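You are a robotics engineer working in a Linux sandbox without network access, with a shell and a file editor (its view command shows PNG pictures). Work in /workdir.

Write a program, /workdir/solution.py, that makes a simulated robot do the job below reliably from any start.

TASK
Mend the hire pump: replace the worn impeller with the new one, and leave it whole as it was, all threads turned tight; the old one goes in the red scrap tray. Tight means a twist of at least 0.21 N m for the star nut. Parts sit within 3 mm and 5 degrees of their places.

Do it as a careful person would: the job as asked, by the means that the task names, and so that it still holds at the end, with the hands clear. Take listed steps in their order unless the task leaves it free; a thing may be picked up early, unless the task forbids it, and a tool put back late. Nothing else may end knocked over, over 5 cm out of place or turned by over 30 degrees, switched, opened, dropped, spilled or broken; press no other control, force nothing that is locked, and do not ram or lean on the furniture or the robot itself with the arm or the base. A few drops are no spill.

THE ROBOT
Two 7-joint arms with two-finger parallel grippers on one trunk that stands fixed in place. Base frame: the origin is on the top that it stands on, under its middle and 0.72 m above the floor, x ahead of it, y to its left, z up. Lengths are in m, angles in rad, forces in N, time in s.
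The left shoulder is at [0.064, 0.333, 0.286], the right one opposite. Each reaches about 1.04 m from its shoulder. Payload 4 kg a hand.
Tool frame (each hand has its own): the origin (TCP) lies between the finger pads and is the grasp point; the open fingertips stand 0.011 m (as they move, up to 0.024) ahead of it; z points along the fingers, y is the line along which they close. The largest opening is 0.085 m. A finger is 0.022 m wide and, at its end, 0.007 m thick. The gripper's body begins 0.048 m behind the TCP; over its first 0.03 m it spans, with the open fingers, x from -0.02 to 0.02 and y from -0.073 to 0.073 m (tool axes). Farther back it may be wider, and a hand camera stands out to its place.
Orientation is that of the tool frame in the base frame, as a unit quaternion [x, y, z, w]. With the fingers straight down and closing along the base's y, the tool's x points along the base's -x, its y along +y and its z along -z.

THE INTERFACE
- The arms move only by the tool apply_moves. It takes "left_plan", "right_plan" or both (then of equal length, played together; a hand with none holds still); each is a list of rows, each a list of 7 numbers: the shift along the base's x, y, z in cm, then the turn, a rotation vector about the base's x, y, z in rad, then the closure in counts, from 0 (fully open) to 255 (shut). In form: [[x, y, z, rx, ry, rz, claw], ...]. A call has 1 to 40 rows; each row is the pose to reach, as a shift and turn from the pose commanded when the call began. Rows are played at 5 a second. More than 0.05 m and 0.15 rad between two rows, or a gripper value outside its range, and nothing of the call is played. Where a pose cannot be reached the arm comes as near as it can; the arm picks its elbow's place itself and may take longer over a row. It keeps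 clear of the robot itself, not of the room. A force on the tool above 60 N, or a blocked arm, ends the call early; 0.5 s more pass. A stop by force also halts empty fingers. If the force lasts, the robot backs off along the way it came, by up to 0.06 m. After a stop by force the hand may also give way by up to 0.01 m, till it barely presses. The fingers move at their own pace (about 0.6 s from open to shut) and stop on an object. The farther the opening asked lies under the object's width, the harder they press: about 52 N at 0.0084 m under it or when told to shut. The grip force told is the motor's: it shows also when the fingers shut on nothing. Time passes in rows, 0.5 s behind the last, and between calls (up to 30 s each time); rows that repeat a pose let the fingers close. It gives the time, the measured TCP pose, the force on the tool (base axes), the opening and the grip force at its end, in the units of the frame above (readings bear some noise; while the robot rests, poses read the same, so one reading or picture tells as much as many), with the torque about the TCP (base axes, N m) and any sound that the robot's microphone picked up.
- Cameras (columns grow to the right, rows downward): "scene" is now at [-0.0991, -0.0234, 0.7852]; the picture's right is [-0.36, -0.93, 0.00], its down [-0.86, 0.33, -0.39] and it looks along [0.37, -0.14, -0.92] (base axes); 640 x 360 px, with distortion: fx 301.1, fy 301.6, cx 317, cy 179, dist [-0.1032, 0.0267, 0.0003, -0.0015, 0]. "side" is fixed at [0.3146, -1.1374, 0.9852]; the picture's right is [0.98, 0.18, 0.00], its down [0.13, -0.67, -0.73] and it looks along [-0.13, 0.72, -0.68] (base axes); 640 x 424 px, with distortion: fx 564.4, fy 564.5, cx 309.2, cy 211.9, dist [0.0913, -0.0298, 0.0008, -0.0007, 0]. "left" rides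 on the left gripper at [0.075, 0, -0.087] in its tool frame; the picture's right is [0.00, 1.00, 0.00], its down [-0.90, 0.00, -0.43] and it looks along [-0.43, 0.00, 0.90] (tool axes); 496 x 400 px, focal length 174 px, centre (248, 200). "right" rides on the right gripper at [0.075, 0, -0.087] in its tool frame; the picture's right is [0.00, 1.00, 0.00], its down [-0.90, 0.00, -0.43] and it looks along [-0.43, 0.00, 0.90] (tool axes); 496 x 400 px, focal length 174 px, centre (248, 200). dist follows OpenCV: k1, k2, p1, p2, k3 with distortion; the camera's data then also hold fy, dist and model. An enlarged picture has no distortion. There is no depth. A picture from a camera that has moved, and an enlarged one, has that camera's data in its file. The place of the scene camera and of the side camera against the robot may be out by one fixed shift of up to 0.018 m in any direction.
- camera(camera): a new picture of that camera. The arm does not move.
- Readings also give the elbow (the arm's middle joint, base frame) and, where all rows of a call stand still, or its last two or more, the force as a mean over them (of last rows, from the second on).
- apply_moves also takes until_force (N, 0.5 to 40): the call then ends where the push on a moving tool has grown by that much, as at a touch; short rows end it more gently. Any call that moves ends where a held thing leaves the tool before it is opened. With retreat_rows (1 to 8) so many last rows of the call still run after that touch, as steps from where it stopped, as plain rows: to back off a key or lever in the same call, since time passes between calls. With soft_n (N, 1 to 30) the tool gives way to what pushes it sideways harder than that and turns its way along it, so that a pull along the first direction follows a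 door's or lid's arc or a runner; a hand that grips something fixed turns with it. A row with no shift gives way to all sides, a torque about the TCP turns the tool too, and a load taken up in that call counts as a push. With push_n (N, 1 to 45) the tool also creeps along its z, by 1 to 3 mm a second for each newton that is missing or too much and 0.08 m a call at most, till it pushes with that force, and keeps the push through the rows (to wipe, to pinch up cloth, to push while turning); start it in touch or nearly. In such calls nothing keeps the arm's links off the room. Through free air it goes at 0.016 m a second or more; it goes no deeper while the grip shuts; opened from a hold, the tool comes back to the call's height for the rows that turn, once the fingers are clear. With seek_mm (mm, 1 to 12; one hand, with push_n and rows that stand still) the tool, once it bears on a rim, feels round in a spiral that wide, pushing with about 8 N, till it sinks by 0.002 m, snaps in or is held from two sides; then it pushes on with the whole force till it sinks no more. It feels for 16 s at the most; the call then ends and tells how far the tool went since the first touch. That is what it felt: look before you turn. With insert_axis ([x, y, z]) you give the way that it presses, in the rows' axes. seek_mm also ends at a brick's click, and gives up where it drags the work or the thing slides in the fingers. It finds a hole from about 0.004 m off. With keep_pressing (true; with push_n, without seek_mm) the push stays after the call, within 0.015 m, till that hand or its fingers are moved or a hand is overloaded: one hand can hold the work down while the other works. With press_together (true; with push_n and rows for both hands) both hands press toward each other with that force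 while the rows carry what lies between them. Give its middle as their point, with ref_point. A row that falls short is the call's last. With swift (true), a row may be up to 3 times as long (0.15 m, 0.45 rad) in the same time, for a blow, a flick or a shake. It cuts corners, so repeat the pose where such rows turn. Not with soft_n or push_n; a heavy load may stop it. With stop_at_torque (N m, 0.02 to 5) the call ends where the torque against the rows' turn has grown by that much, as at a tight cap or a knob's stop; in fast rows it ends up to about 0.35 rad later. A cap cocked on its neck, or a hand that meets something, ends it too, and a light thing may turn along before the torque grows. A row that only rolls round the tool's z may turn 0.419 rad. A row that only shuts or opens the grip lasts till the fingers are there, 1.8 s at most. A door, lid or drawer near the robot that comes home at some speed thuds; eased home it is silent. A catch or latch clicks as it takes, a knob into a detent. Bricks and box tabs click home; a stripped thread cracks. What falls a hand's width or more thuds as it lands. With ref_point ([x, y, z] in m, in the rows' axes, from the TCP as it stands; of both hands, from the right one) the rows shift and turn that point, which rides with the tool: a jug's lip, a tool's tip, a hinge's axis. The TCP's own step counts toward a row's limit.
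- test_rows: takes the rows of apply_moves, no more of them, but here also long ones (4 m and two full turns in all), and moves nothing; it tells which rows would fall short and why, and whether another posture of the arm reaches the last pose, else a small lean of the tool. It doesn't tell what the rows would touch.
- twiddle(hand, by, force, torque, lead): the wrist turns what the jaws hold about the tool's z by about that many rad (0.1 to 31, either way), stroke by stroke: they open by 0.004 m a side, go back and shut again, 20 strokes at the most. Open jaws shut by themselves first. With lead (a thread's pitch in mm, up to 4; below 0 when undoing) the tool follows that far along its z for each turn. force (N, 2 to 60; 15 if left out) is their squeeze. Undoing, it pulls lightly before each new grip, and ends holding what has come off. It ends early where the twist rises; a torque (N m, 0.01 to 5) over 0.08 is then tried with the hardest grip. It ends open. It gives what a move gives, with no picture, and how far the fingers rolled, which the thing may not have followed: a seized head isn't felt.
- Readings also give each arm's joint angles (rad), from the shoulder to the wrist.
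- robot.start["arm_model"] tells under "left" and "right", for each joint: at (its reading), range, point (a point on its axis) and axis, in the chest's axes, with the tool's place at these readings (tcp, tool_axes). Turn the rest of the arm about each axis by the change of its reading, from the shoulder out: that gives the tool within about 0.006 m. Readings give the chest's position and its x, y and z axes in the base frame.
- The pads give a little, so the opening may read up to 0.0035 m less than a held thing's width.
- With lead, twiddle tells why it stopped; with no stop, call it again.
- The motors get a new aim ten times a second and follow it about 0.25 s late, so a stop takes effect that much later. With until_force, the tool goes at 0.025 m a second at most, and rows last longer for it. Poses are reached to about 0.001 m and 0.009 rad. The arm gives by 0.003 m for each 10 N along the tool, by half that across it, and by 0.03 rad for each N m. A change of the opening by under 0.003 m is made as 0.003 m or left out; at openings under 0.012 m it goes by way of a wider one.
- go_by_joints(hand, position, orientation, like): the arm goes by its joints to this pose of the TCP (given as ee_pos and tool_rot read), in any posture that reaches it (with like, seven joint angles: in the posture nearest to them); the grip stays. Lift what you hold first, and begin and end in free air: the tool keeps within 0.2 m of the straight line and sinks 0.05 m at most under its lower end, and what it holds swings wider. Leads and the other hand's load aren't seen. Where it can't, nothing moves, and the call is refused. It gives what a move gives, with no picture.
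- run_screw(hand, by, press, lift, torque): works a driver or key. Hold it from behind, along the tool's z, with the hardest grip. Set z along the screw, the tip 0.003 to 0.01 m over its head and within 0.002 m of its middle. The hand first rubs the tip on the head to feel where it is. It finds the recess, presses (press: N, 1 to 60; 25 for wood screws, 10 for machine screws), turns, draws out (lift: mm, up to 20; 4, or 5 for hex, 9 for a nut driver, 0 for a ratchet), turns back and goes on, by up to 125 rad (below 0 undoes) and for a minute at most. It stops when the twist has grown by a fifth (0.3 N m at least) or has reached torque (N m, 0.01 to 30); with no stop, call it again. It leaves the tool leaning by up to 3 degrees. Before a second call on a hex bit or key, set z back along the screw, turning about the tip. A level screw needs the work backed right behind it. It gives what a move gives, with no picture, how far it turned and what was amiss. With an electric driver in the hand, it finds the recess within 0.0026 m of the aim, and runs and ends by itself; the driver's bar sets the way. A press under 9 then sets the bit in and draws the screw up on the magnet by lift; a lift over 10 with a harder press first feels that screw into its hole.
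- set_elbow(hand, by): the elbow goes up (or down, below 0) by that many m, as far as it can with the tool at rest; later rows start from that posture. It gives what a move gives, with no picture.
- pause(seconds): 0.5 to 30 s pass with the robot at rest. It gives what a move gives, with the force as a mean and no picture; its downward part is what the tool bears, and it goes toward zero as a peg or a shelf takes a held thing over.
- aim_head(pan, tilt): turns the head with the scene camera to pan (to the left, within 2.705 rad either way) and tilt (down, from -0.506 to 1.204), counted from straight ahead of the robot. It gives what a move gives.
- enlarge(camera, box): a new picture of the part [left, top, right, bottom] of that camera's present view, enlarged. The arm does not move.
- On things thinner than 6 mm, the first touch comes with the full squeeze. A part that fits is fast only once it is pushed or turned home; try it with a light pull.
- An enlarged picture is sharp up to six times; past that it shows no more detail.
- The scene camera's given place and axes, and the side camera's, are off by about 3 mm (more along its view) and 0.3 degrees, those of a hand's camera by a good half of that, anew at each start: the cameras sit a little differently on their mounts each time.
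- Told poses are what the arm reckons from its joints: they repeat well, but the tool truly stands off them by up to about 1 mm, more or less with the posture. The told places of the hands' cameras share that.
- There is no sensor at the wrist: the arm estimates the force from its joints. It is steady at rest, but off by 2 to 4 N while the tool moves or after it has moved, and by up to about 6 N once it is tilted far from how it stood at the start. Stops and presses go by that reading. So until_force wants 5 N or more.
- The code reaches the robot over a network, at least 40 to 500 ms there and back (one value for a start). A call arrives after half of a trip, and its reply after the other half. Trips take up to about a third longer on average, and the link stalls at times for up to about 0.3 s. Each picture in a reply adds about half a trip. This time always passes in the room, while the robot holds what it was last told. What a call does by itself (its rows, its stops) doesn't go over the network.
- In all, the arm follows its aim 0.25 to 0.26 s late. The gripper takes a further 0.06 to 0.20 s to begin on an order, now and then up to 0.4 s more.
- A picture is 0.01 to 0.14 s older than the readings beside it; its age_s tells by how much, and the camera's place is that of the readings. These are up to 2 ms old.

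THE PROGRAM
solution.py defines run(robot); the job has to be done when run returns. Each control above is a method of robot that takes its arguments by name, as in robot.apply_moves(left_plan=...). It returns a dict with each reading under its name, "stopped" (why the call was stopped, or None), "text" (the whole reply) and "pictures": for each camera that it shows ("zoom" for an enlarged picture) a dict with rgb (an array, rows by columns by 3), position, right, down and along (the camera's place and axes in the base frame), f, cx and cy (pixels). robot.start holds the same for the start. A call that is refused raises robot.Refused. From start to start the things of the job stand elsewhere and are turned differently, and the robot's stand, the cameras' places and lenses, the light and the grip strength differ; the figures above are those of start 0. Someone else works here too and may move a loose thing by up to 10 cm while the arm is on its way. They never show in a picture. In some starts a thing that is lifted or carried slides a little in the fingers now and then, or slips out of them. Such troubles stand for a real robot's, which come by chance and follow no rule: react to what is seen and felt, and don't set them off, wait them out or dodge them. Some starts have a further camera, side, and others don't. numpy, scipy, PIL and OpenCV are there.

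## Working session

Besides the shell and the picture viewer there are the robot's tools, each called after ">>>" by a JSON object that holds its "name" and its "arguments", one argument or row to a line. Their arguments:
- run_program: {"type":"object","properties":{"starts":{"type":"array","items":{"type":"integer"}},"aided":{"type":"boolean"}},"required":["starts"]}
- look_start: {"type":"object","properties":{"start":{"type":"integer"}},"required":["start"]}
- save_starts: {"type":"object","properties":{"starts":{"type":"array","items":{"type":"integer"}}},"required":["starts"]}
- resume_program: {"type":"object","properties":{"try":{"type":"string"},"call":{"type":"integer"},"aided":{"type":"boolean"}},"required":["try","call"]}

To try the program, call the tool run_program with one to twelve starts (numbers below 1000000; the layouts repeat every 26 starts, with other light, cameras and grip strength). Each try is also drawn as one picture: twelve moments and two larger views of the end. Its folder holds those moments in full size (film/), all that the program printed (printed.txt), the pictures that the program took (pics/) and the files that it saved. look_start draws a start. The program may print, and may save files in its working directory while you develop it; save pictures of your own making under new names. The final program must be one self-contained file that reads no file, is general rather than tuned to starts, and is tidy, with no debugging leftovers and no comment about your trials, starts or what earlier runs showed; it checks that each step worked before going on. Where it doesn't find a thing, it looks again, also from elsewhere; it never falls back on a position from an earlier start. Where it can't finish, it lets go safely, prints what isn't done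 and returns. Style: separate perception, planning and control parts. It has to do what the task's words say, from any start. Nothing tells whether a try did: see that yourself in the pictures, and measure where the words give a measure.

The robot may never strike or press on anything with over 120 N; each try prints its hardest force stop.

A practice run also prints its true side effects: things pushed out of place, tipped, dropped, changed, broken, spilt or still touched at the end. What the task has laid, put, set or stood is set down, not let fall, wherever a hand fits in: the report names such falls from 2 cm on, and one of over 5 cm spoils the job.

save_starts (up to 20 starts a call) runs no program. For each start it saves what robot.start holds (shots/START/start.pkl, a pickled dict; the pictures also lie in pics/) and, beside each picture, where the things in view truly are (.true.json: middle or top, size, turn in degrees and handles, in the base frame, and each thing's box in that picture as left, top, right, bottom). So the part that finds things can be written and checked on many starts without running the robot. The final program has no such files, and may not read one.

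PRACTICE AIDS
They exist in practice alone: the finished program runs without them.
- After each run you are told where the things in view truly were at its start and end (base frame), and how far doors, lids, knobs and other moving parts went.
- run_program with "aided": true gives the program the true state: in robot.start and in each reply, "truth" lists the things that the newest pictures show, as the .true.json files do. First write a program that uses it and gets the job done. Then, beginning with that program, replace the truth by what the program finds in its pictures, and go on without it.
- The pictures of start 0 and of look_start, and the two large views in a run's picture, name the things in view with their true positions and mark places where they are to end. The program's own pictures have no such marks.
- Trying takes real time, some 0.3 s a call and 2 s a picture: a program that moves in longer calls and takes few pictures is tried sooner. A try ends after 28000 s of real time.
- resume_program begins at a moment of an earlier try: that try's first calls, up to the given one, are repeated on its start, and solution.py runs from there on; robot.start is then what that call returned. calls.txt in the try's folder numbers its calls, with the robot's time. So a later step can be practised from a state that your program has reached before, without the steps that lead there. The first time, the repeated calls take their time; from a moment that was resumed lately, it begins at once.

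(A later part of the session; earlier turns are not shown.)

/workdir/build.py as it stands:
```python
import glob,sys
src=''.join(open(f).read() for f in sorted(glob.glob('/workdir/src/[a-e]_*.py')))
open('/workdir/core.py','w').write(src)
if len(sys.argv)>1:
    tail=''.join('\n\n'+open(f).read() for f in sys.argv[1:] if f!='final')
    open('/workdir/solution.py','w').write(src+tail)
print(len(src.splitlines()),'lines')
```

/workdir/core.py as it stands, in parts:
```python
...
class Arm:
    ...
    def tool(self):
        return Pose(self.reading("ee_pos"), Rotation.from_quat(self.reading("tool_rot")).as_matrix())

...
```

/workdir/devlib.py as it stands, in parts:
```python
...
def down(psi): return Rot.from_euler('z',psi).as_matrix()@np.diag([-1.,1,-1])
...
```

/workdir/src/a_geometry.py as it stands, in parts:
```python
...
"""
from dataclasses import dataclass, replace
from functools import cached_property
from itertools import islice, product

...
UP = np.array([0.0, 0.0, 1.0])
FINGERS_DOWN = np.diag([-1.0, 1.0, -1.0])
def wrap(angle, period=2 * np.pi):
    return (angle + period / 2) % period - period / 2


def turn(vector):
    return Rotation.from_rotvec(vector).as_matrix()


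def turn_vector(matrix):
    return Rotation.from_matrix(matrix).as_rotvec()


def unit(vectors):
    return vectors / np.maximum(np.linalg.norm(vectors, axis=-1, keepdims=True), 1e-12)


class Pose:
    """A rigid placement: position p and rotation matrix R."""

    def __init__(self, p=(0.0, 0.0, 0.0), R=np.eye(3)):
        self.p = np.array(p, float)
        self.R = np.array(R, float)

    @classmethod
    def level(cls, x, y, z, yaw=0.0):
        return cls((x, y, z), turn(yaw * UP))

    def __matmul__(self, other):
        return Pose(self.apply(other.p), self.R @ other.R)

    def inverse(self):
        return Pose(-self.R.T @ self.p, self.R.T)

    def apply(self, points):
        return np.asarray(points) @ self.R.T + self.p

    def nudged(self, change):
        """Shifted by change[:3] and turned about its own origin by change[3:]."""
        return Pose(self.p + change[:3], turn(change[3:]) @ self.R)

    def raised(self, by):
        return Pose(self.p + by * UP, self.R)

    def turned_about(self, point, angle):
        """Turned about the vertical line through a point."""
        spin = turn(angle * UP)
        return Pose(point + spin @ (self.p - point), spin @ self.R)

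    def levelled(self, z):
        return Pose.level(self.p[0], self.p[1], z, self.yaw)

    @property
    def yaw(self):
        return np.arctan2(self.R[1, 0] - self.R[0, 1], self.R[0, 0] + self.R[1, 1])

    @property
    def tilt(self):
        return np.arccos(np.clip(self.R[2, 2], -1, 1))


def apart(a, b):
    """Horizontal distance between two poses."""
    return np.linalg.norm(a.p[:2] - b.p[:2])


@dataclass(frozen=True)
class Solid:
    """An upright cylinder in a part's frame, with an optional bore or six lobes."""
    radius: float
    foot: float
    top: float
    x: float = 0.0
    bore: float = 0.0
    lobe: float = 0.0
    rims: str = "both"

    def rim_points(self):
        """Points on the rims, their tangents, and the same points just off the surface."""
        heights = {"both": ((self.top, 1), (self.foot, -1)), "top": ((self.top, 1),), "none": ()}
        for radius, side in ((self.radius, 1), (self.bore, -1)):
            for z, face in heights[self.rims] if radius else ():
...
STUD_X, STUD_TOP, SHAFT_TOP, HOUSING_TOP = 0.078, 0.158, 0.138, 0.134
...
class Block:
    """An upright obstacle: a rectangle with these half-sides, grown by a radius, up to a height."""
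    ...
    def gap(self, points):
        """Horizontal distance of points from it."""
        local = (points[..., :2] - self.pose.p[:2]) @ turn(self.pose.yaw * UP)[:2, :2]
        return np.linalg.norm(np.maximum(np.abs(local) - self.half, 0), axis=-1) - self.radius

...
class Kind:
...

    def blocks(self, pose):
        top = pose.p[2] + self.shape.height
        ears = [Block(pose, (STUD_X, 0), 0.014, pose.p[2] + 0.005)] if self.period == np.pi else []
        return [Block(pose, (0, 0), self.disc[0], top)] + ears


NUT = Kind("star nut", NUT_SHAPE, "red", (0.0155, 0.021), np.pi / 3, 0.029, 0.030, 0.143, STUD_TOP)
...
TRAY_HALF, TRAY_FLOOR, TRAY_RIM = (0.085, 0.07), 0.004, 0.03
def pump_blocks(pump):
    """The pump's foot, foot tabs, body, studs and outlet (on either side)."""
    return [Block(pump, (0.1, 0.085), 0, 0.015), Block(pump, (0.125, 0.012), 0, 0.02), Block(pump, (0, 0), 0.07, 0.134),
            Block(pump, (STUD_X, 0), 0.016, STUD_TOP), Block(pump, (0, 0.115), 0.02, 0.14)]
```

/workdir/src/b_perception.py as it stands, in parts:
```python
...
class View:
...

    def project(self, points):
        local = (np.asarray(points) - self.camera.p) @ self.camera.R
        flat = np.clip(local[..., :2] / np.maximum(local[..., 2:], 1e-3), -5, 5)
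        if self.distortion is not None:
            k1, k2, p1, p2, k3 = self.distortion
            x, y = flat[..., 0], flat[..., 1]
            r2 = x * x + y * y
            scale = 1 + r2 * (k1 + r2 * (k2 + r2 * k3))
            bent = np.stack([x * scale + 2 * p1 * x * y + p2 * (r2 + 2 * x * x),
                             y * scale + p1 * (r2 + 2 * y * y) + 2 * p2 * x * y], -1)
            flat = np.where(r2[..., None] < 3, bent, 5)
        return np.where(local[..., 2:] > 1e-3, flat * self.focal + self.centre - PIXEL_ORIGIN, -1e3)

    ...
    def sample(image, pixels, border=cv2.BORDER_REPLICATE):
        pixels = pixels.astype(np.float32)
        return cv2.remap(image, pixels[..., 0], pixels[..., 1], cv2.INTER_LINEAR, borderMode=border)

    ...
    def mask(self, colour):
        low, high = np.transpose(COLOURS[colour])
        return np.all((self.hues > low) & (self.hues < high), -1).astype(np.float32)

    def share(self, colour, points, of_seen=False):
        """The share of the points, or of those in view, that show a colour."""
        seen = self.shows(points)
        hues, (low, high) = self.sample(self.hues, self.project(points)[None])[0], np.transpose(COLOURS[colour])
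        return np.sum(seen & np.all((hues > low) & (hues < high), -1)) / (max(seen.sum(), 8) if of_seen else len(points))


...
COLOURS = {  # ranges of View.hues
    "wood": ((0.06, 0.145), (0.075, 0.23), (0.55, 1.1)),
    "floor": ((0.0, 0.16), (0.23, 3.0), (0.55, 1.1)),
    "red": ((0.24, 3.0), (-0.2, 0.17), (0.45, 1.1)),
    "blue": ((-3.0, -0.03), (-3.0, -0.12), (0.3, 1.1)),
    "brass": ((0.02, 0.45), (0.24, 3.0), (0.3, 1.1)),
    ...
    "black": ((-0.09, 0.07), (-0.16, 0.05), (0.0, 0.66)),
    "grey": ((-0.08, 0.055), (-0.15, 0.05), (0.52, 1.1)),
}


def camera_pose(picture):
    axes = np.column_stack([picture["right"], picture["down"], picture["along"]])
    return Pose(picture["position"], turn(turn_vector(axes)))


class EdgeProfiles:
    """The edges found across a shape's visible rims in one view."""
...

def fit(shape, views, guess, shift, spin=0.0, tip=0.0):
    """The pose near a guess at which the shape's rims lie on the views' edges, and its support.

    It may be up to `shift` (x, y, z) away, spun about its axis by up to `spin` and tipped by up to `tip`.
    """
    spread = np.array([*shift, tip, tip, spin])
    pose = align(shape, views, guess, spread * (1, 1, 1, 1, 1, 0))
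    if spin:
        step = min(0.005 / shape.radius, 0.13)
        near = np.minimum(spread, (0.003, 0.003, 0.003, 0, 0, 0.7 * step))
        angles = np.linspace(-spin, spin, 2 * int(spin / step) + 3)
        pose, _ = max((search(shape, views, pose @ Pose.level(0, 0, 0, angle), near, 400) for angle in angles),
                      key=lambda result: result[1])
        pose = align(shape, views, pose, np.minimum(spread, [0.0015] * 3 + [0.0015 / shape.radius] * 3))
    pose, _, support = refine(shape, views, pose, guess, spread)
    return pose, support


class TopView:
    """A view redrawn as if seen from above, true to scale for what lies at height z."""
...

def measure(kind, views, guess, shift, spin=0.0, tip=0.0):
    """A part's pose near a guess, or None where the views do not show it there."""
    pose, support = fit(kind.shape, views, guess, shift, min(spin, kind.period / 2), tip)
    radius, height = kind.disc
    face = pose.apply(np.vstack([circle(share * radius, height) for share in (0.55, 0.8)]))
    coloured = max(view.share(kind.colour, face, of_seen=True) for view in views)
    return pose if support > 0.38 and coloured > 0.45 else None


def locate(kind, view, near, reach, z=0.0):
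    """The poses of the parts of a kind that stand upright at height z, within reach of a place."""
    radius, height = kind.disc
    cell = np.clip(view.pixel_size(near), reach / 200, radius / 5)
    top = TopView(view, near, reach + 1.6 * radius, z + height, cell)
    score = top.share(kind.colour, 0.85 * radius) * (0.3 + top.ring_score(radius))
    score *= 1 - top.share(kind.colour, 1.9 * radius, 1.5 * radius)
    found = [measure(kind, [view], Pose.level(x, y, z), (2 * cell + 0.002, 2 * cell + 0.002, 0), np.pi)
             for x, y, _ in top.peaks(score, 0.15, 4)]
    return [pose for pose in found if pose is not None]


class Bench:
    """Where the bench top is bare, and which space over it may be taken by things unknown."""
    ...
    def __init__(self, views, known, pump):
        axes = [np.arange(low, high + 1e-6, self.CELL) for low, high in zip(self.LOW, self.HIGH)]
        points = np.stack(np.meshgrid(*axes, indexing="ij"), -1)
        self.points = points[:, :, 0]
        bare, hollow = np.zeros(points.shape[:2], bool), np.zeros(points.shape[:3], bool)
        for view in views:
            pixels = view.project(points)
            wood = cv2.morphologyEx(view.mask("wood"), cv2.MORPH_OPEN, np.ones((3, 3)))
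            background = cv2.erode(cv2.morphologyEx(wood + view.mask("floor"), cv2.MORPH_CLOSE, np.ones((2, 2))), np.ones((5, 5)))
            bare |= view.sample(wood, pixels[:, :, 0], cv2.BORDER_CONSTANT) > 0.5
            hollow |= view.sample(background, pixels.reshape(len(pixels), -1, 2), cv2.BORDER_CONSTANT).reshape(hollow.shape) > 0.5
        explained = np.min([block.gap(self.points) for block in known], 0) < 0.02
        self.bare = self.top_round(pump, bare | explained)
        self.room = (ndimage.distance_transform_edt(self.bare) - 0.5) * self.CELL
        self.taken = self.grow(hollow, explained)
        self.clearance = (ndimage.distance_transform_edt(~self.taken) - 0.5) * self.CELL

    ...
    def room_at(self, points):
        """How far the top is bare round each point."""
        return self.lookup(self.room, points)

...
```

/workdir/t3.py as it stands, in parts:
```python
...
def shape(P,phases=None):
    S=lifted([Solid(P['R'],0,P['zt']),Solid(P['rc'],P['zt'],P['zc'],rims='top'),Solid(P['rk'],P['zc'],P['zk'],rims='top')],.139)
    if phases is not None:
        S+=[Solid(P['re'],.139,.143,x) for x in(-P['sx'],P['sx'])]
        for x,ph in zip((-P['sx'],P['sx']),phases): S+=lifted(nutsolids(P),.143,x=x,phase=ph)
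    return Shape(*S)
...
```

```bash
cd /workdir && python3 - <<'E'
import re
f='src/a_geometry.py'; s=open(f).read()
s=s.replace('from itertools import islice, product','from itertools import product')
s=s.replace('from functools import cached_property','from functools import cached_property, partial')
s=s.replace('from dataclasses import dataclass, replace','from copy import copy\nfrom dataclasses import dataclass, replace')
s=s.replace('''    """A rigid placement: position p and rotation matrix R."""
''','''    """A rigid placement, or a stack of them: position p and rotation matrix R."""
''')
s=s.replace('''    def __matmul__(self, other):
        return Pose(self.apply(other.p), self.R @ other.R)
''','''    @classmethod
    def stack(cls, poses):
        return cls([pose.p for pose in poses], [pose.R for pose in poses])

    @classmethod
    def every(cls, places, yaws):
        """A stack of level poses: each place with each yaw."""
        return cls(np.repeat(places, len(yaws), 0), np.tile(turn(np.outer(yaws, UP)), (len(places), 1, 1)))

    def __getitem__(self, index):
        return Pose(self.p[index], self.R[index])

    def __matmul__(self, other):
        return Pose(self.p + self.R @ other.p, self.R @ other.R)
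''')
s=s.replace("        return np.asarray(points) @ self.R.T + self.p\n","        return np.asarray(points) @ self.R.swapaxes(-1, -2) + (self.p if self.p.ndim == 1 else self.p[:, None])\n")
s=s.replace("np.arctan2(self.R[1, 0] - self.R[0, 1], self.R[0, 0] + self.R[1, 1])","np.arctan2(self.R[..., 1, 0] - self.R[..., 0, 1], self.R[..., 0, 0] + self.R[..., 1, 1])")
s=s.replace('''@dataclass(frozen=True)
class Kind:''','''@dataclass(frozen=True)
class Rod:
    """An obstacle: the line between two points, grown by a radius."""
    start: tuple
    end: tuple
    radius: float

    def distance(self, points):
        along, offset = np.subtract(self.end, self.start), points - self.start
        share = np.clip(offset @ along / (along @ along), 0, 1)
        return np.linalg.norm(offset - share[..., None] * along, axis=-1) - self.radius


@dataclass(frozen=True)
class Kind:''')
s=s.replace('''    def blocks(self, pose):
        top = pose.p[2] + self.shape.height
        ears = [Block(pose, (STUD_X, 0), 0.014, pose.p[2] + 0.005)] if self.period == np.pi else []
        return [Block(pose, (0, 0), self.disc[0], top)] + ears
''','''    @property
    def has_ears(self):
        return self.period == np.pi

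    @property
    def footprint(self):
        """Circles (x, radius) that it needs on the bench, with room for the fingers."""
        return np.array([(0, max(self.disc[0], 0.035))] + [(-STUD_X, 0.014), (STUD_X, 0.014)] * self.has_ears)

    def blocks(self, pose):
        return [Block(pose @ Pose((solid.x, 0, 0)), (0, 0), solid.radius, pose.p[2] + max(solid.top, 0.022))
                for solid in self.shape.solids]
''')
open(f,'w').write(s)

f='src/b_perception.py'; s=open(f).read()
s=s.replace('''    def project(self, points):''','''    def within(self, frame):
        """The same view with its poses given in another frame."""
        view, to_frame = copy(self), frame.inverse()
        view.told, view.camera, view.tool = to_frame @ self.told, to_frame @ self.camera, to_frame @ self.tool
        return view

    def project(self, points):''',1)
s=s.replace('''        low, high = np.transpose(COLOURS[colour])
        return np.all((self.hues > low) & (self.hues < high), -1).astype(np.float32)
''','''        return has_colour(self.hues, colour).astype(np.float32)
''')
s=s.replace('''        hues, (low, high) = self.sample(self.hues, self.project(points)[None])[0], np.transpose(COLOURS[colour])
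        return np.sum(seen & np.all((hues > low) & (hues < high), -1)) / (max(seen.sum(), 8) if of_seen else len(points))
''','''        coloured = has_colour(self.sample(self.hues, self.project(points)[None])[0], colour)
        return np.sum(seen & coloured) / (max(seen.sum(), 8) if of_seen else len(points))
''')
s=s.replace('''    "grey": ((-0.08, 0.055), (-0.15, 0.05), (0.52, 1.1)),
}
''','''    "grey": ((-0.08, 0.055), (-0.15, 0.05), (0.52, 1.1)),
    "glare": ((-0.08, 0.06), (-0.06, 3.0), (0.97, 1.1)),
}


def has_colour(hues, colour):
    low, high = np.transpose(COLOURS[colour])
    within = np.all((hues > low) & (hues < high), -1)
    return within | has_colour(hues, "glare") if colour == "brass" else within
''')
s=s.replace('''def fit(shape, views, guess, shift, spin=0.0, tip=0.0):''','''def fit(shape, views, guess, shift, spin=0.0, tip=(0.0, 0.0)):''')
s=s.replace("spun about its axis by up to `spin` and tipped by up to `tip`.","spun about its axis by up to `spin` and tipped by up to `tip` (x, y).")
s=s.replace("spread = np.array([*shift, tip, tip, spin])","spread = np.array([*shift, *tip, spin])")
s=s.replace("def measure(kind, views, guess, shift, spin=0.0, tip=0.0):","def measure(kind, views, guess, shift, spin=0.0, tip=(0.0, 0.0)):")
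s=s.replace('''def locate(kind, view, near, reach, z=0.0):
    """The poses of the parts of a kind that stand upright at height z, within reach of a place."""
''','''def measure_held(kind, view, expected):
    """The pose of a part between the fingers, which close along its x axis, or None."""
    pose = measure(kind, [view.within(expected)], Pose(), (0.001, 0.005, 0.003), np.pi if kind is NUT else 0.2, (0.1, 0.01))
    if pose is None:
        return None
    return expected @ (pose if kind.has_ears else pose @ Pose.level(0, 0, 0, -pose.yaw))


def locate(kind, view, near, reach):
    """The poses of the parts of a kind that stand upright on the bench, within reach of a place."""
''')
s=s.replace("top = TopView(view, near, reach + 1.6 * radius, z + height, cell)","top = TopView(view, near, reach + 1.6 * radius, height, cell)")
s=s.replace('''    score *= 1 - top.share(kind.colour, 1.9 * radius, 1.5 * radius)
    found = [measure(kind, [view], Pose.level(x, y, z), ''','''    score *= np.minimum(top.share("wood", 1.5 * radius + 0.02, 1.5 * radius) / 0.4, 1)
    found = [measure(kind, [view], Pose.level(x, y, 0), ''')
s=s.replace('''        explained = np.min([block.gap(self.points) for block in known], 0) < 0.02
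''','''        explained = np.min([block.gap(self.points) for block in known], 0) < 0.02
''')
open(f,'w').write(s)
E
cat > src/c_planning.py <<'E'


# ================================================================== planning

HOVER = 0.06
LEANS = (0.0, -0.15, 0.15, -0.3, 0.3, -0.45, 0.45)
YAWS = np.arange(12) * np.pi / 6
FULL_OPENING = 0.0853


class Setback(Exception):
    """A step did not work out; it may be tried again."""


def heading(tool):
    """The compass direction of the tool's x axis, on which its camera sits."""
    return Pose(R=tool.R @ FINGERS_DOWN).yaw + np.pi


def tool_pose(place, direction, lean=0.0):
    """Fingers down at a place, the camera toward a direction, the wrist leaning toward the camera."""
    return Pose(place, turn((direction + np.pi) * UP) @ FINGERS_DOWN @ turn((0, -lean, 0)))


def grips(kind):
    """The tool's poses in a part's frame in which it can hold the part, each with its cost."""
    for lean, side in product(LEANS[:1] if kind is NUT else LEANS, (1, -1) if kind.has_ears else (1,)):
        pad = (0, 0, kind.grip_height - 0.017 + 0.011 * abs(np.sin(lean)))
        yield tool_pose(pad, side * np.pi / 2, lean) @ Pose((0, 0, -0.017)), 2 * abs(lean) + 6 * lean ** 2


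def hand_spheres(opening):
    """The gripper, its camera and the wrist as spheres (x, y, z, radius) in the tool frame, fingertips first."""
    half = opening / 2
    side = [(0, half + 0.003, 0.012, 0.012), (0, half + 0.008, -0.012, 0.015), (0, half + 0.014, -0.04, 0.02),
            (0, 0.05, -0.07, 0.024), (0.08, 0.02, -0.1, 0.028)]
    middle = [(0, 0, -0.09, 0.04), (0, 0, -0.15, 0.055), (0, 0, -0.22, 0.055), (0, 0, -0.3, 0.06)]
    return np.array([(x, sign * y, z, radius) for x, y, z, radius in side for sign in (1, -1)] + middle)


def crowding(room):
    """The cost of having only so much room."""
    return np.where(room > 0.005, 0.02 / np.clip(room, 0.005, 0.05), np.inf)


class Reach:
    """Where one arm can hold its tool, and how it gets from pose to pose."""
    UPPER_ARM, FOREARM, HAND = 0.4208, 0.3143, 0.3095
    NEAREST, FARTHEST = 0.255, 0.722
    ROLL_LIMIT, SWING_LIMIT = 2.75, 2.6

    def __init__(self, shoulder):
        self.shoulder = np.array(shoulder, float)

    def wrist(self, tool):
        return tool.p - self.HAND * tool.R[..., 2]

    def swing(self, point):
        return np.arctan2(point[..., 1] - self.shoulder[1], point[..., 0] - self.shoulder[0])

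    def roll(self, tool):
        """The tool's turn about the vertical from where its camera points away from the arm's base."""
        return wrap(heading(tool) - self.swing(self.wrist(tool)))

    def slack(self, tool):
        """How far a pose is from the limits of the arm, with a radian counted as 0.1 m."""
        wrist = self.wrist(tool)
        span, radial = (np.linalg.norm((wrist - self.shoulder)[..., :axes], axis=-1) for axes in (3, 2))
        return np.min([span - self.NEAREST, self.FARTHEST - span, radial - 0.2, 0.1 * (self.ROLL_LIMIT - abs(self.roll(tool))),
                       0.1 * (self.SWING_LIMIT - abs(self.swing(wrist)))], 0)

    def joints(self, tool):
        """The joint angles of a left arm for an upright tool, with the elbow on top."""
        offset = self.wrist(tool) - self.shoulder
        span, upper, fore = np.linalg.norm(offset), self.UPPER_ARM, self.FOREARM
        shoulder = np.arccos(offset[2] / span) - np.arccos((upper ** 2 + span ** 2 - fore ** 2) / (2 * upper * span))
        elbow = np.arccos((span ** 2 - upper ** 2 - fore ** 2) / (2 * upper * fore))
        return np.array([-self.swing(tool.p), shoulder, 0, elbow, 0, np.pi - shoulder - elbow, -self.roll(tool)])

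    def route(self, start, goal, stride):
        """Poses from start to goal: straight, but bent round the base, and never winding the wrist past its end."""
        spin = (self.swing(self.wrist(goal)) - self.swing(self.wrist(start))) + (self.roll(goal) - self.roll(start))
        tip = turn_vector(turn(-spin * UP) @ goal.R @ start.R.T)
        share = np.linspace(0, 1, 101)
        turns = turn(np.outer(share, spin * UP)) @ turn(np.outer(share, tip)) @ start.R
        places = start.p + np.outer(share, goal.p - start.p)
        outward = (places - self.HAND * turns[:, :, 2] - self.shoulder)[:, :2]
        radial = np.linalg.norm(outward, axis=1)
        least = np.minimum(radial[0] + share * (radial[-1] - radial[0]), 0.28)
        places[:, :2] += unit(outward) * np.maximum(least - radial, 0)[:, None]
        cost = np.maximum(np.linalg.norm(np.diff(places, axis=0), axis=1) / stride,
                          np.hypot(spin, np.linalg.norm(tip)) / 100 / min(0.135, 5 * stride))
        cost = np.concatenate([[0], np.cumsum(cost + 1e-9)])
        marks = np.interp(np.linspace(0, cost[-1], int(np.ceil(cost[-1])) + 1)[1:], cost, share)
        return Pose(np.transpose([np.interp(marks, share, column) for column in places.T]),
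                    turn(np.outer(marks, spin * UP)) @ turn(np.outer(marks, tip)) @ start.R)


@dataclass(eq=False)
class Part:
    """One of the pump's parts: where it was last known to be, and its place in the pump."""
    kind: Kind
    pose: Pose
    home: Pose
    where: str  # "pump", "bench", "tray", "hand" or "lost"


class Site:
    """What is known to stand where."""
    MAST_FOOT = Block(Pose((0.02, 0, 0)), (0.025, 0), 0.05, 0.12)
    MAST = [Rod((0.0, 0, 0.1), (-0.13, 0, 0.75), 0.04), Rod((-0.12, -0.04, 0.78), (-0.12, 0.04, 0.78), 0.07)]

    def __init__(self, shoulders):
        self.robot = [self.MAST_FOOT] + [Block(Pose((x, y, 0)), (0, 0), 0.05, z + 0.05) for x, y, z in shoulders]
        self.idle_arm, self.parts = [], []
        self.pump = self.tray = self.bench = None

    def blocks(self, but=()):
        blocks = self.robot + (pump_blocks(self.pump) if self.pump else [])
        blocks += [Block(self.tray, TRAY_HALF, 0, TRAY_RIM)] if self.tray else []
        standing = [part for part in self.parts if part not in but and part.where != "hand"]
        return blocks + [block for part in standing for block in part.kind.blocks(part.pose)]

    def clearance(self, tools, spheres, but=()):
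        """For each pose of the tool, how far the spheres on it keep from everything."""
        points = tools.apply(spheres[:, :3])
        distances = [obstacle.distance(points) for obstacle in self.blocks(but) + self.MAST + self.idle_arm]
        distances += [points[..., 2], self.bench.distance(points) if self.bench else points[..., 2] - Bench.HIGH[2]]
        return (np.min(distances, 0) - spheres[:, 3]).min(-1)

    def room(self, points, but=()):
        """How far the bench is free round each point."""
        return np.min([self.bench.room_at(points)] + [block.gap(points) for block in self.blocks(but)], 0)


@dataclass
class Spots:
    """Poses in which a part could be parked, with the circles that it would cover, their room and their cost."""
    poses: Pose
    centres: np.ndarray
    radii: np.ndarray
    room: np.ndarray
    cost: np.ndarray

    def costs_beside(self, circles):
        gaps = [(np.linalg.norm(self.centres - centre, axis=-1) - self.radii - radius).min(-1) for centre, radius in circles]
        return self.cost + crowding(np.min([self.room] + gaps, 0))


class Planner:
    """Chooses grips, parking spots, viewpoints and paths for one arm."""
    RISES = sorted(product((0, 0.02, 0.04, 0.07, 0.1, 0.14, 0.18, 0.23, 0.29), repeat=2), key=sum)

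    def __init__(self, site, reach):
        self.site, self.reach = site, reach

    def reach_costs(self, tools):
        slack = np.minimum(self.reach.slack(tools), self.reach.slack(tools.raised(HOVER)))
        return 0.4 * crowding(slack + 0.005) + 0.05 * abs(self.reach.roll(tools))

    def room_costs(self, tools, part):
        spheres = hand_spheres(part.kind.grip_width + 0.02)[4:]
        return 0.6 * crowding(np.minimum(*(self.site.clearance(tools.raised(rise), spheres, [part]) for rise in (0, HOVER))))

    def best_hold(self, part, grip, poses):
        """Of some poses of a part, the one that is easiest with a grip, and its cost. Round parts may be turned."""
        poses = Pose.stack(poses) if part.kind.has_ears else Pose.every([pose.p for pose in poses], np.arange(24) * np.pi / 12)
        costs = self.reach_costs(poses @ grip) + self.room_costs(poses @ grip, part)
        return poses[costs.argmin()], costs.min()

    def picks(self, part, targets):
        """The ways to take a part so that it can be put at one of the targets, best first: its pose, grip, target."""
        ways = []
        for grip, cost in grips(part.kind):
            (source, here), (target, there) = (self.best_hold(part, grip, poses) for poses in ([part.pose], targets))
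            ways.append((cost + here + there, source, grip, target))
        return [way[1:] for way in sorted(ways, key=lambda way: way[0]) if np.isfinite(way[0])]

    def spots(self, part):
        site, (offsets, radii) = self.site, part.kind.footprint.T
        places = site.bench.points.reshape(-1, 3)[::2]
        places = places[(site.room(places, [part]) > radii[0] + 0.005) & (np.linalg.norm(places - site.pump.p, axis=1) < 0.6)]
        poses = Pose.every(places, YAWS)
        held = [(grip, cost + self.best_hold(part, grip, [part.pose])[1]) for grip, cost in grips(part.kind)]
        costs = np.array([cost + self.reach_costs(poses @ grip) for grip, cost in held])
        tools = Pose.stack([poses @ grip for grip, _ in held])[costs.argmin(0), np.arange(len(poses.p))]
        cost = costs.min(0) + 1.5 * np.linalg.norm(poses.p - site.pump.p, axis=1)
        feasible = np.isfinite(cost)
        cost[feasible] += self.room_costs(tools[feasible], part)
        centres = poses.apply(np.outer(offsets, (1, 0, 0)))
        room = (site.room(centres, [part]) - radii).min(-1)
        best = np.argsort((cost + crowding(room)).reshape(-1, len(YAWS)), axis=1)[:, :1 + 3 * part.kind.has_ears]
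        best = (best + len(YAWS) * np.arange(len(places))[:, None]).ravel()
        best = best[np.isfinite(cost[best] + crowding(room[best]))]
        return Spots(poses[best], centres[best], radii, room[best], cost[best])

    def parking(self, parts):
        """A spot on the bench for each part, such that all of them fit."""
        parts = sorted(parts, key=lambda part: -part.kind.shape.radius)
        options = [self.spots(part) for part in parts]
        best, least = None, np.inf
        if all(len(spots.cost) for spots in options):
            order = np.argsort(options[0].costs_beside([]))
            for first in np.concatenate([order[:40], order[40::max(len(order) // 80, 1)]]):
                plan, circles, total = {}, [], 0.0
                for part, spots in zip(parts, options):
                    costs = spots.costs_beside(circles)
                    index = costs.argmin() if plan else first
                    plan[part], total = spots.poses[index], total + costs[index]
                    circles += zip(spots.centres[index], spots.radii)
                if total < least:
                    best, least = plan, total
        if best is None:
            raise Setback("there is no room to put the parts down")
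        return best

    def viewpoint(self, place, roll=0.0):
        """A free pose near a place from which the camera looks down, rolled about as asked."""
        shifts = [(x, y, z) for x, y in product(np.arange(-3, 4) * 0.07, repeat=2) for z in (0, 0.05, 0.1)]
        tools = Pose.every(place + shifts, YAWS) @ tool_pose((0, 0, 0), 0)
        costs = (0.4 * crowding(self.reach.slack(tools)) + 0.3 * abs(self.reach.roll(tools) - roll)
                 + crowding(self.site.clearance(tools, hand_spheres(FULL_OPENING)) - 0.015)
                 + 10 * np.linalg.norm(tools.p - place, axis=1))
        if not np.isfinite(costs.min()):
            raise Setback("there is no place to look from")
        return tools[costs.argmin()]

    def stroke(self, place, margin):
        """The widest free range of headings for the tool on a nut: the first and the last."""
        headings = self.reach.swing(place) + np.linspace(-2.4, 2.4, 49)
        tools = Pose.stack([tool_pose(place, direction) for direction in headings])
        free = self.site.clearance(tools, hand_spheres(0.042)[6:]) > margin
        runs, _ = ndimage.label(free)
        widest = headings[free & (runs == np.bincount(runs, free).argmax())]
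        if len(widest) < 10:
            raise Setback("there is no room to turn the nut")
        return widest[0], widest[-1]

    def path(self, start, goal, spheres):
        """The corners of the lowest way from start to goal that keeps the spheres well clear: up, across and down."""
        best, best_score = None, 0.0
        for rises in self.RISES:
            corners = start.raised(rises[0]), goal.raised(rises[1])
            route = Pose.stack([corners[0], *self.reach.route(*corners, 0.02)])
            if self.reach.slack(route).min() < min(-0.004, self.reach.slack(start) - 0.002):
                continue
            clearance = self.site.clearance(route, spheres).min()
            score = min(clearance, 0.025) - 0.005 * sum(rises)
            if score > best_score:
                best, best_score = [corners[0]] * bool(rises[0]) + [corners[1]] * bool(rises[1]) + [goal], score
            if clearance >= 0.025:
                break
        if best is None:
            raise Setback("there is no free way for the hand")
        return best
E
python3 build.py
```

```text
1033 lines
```

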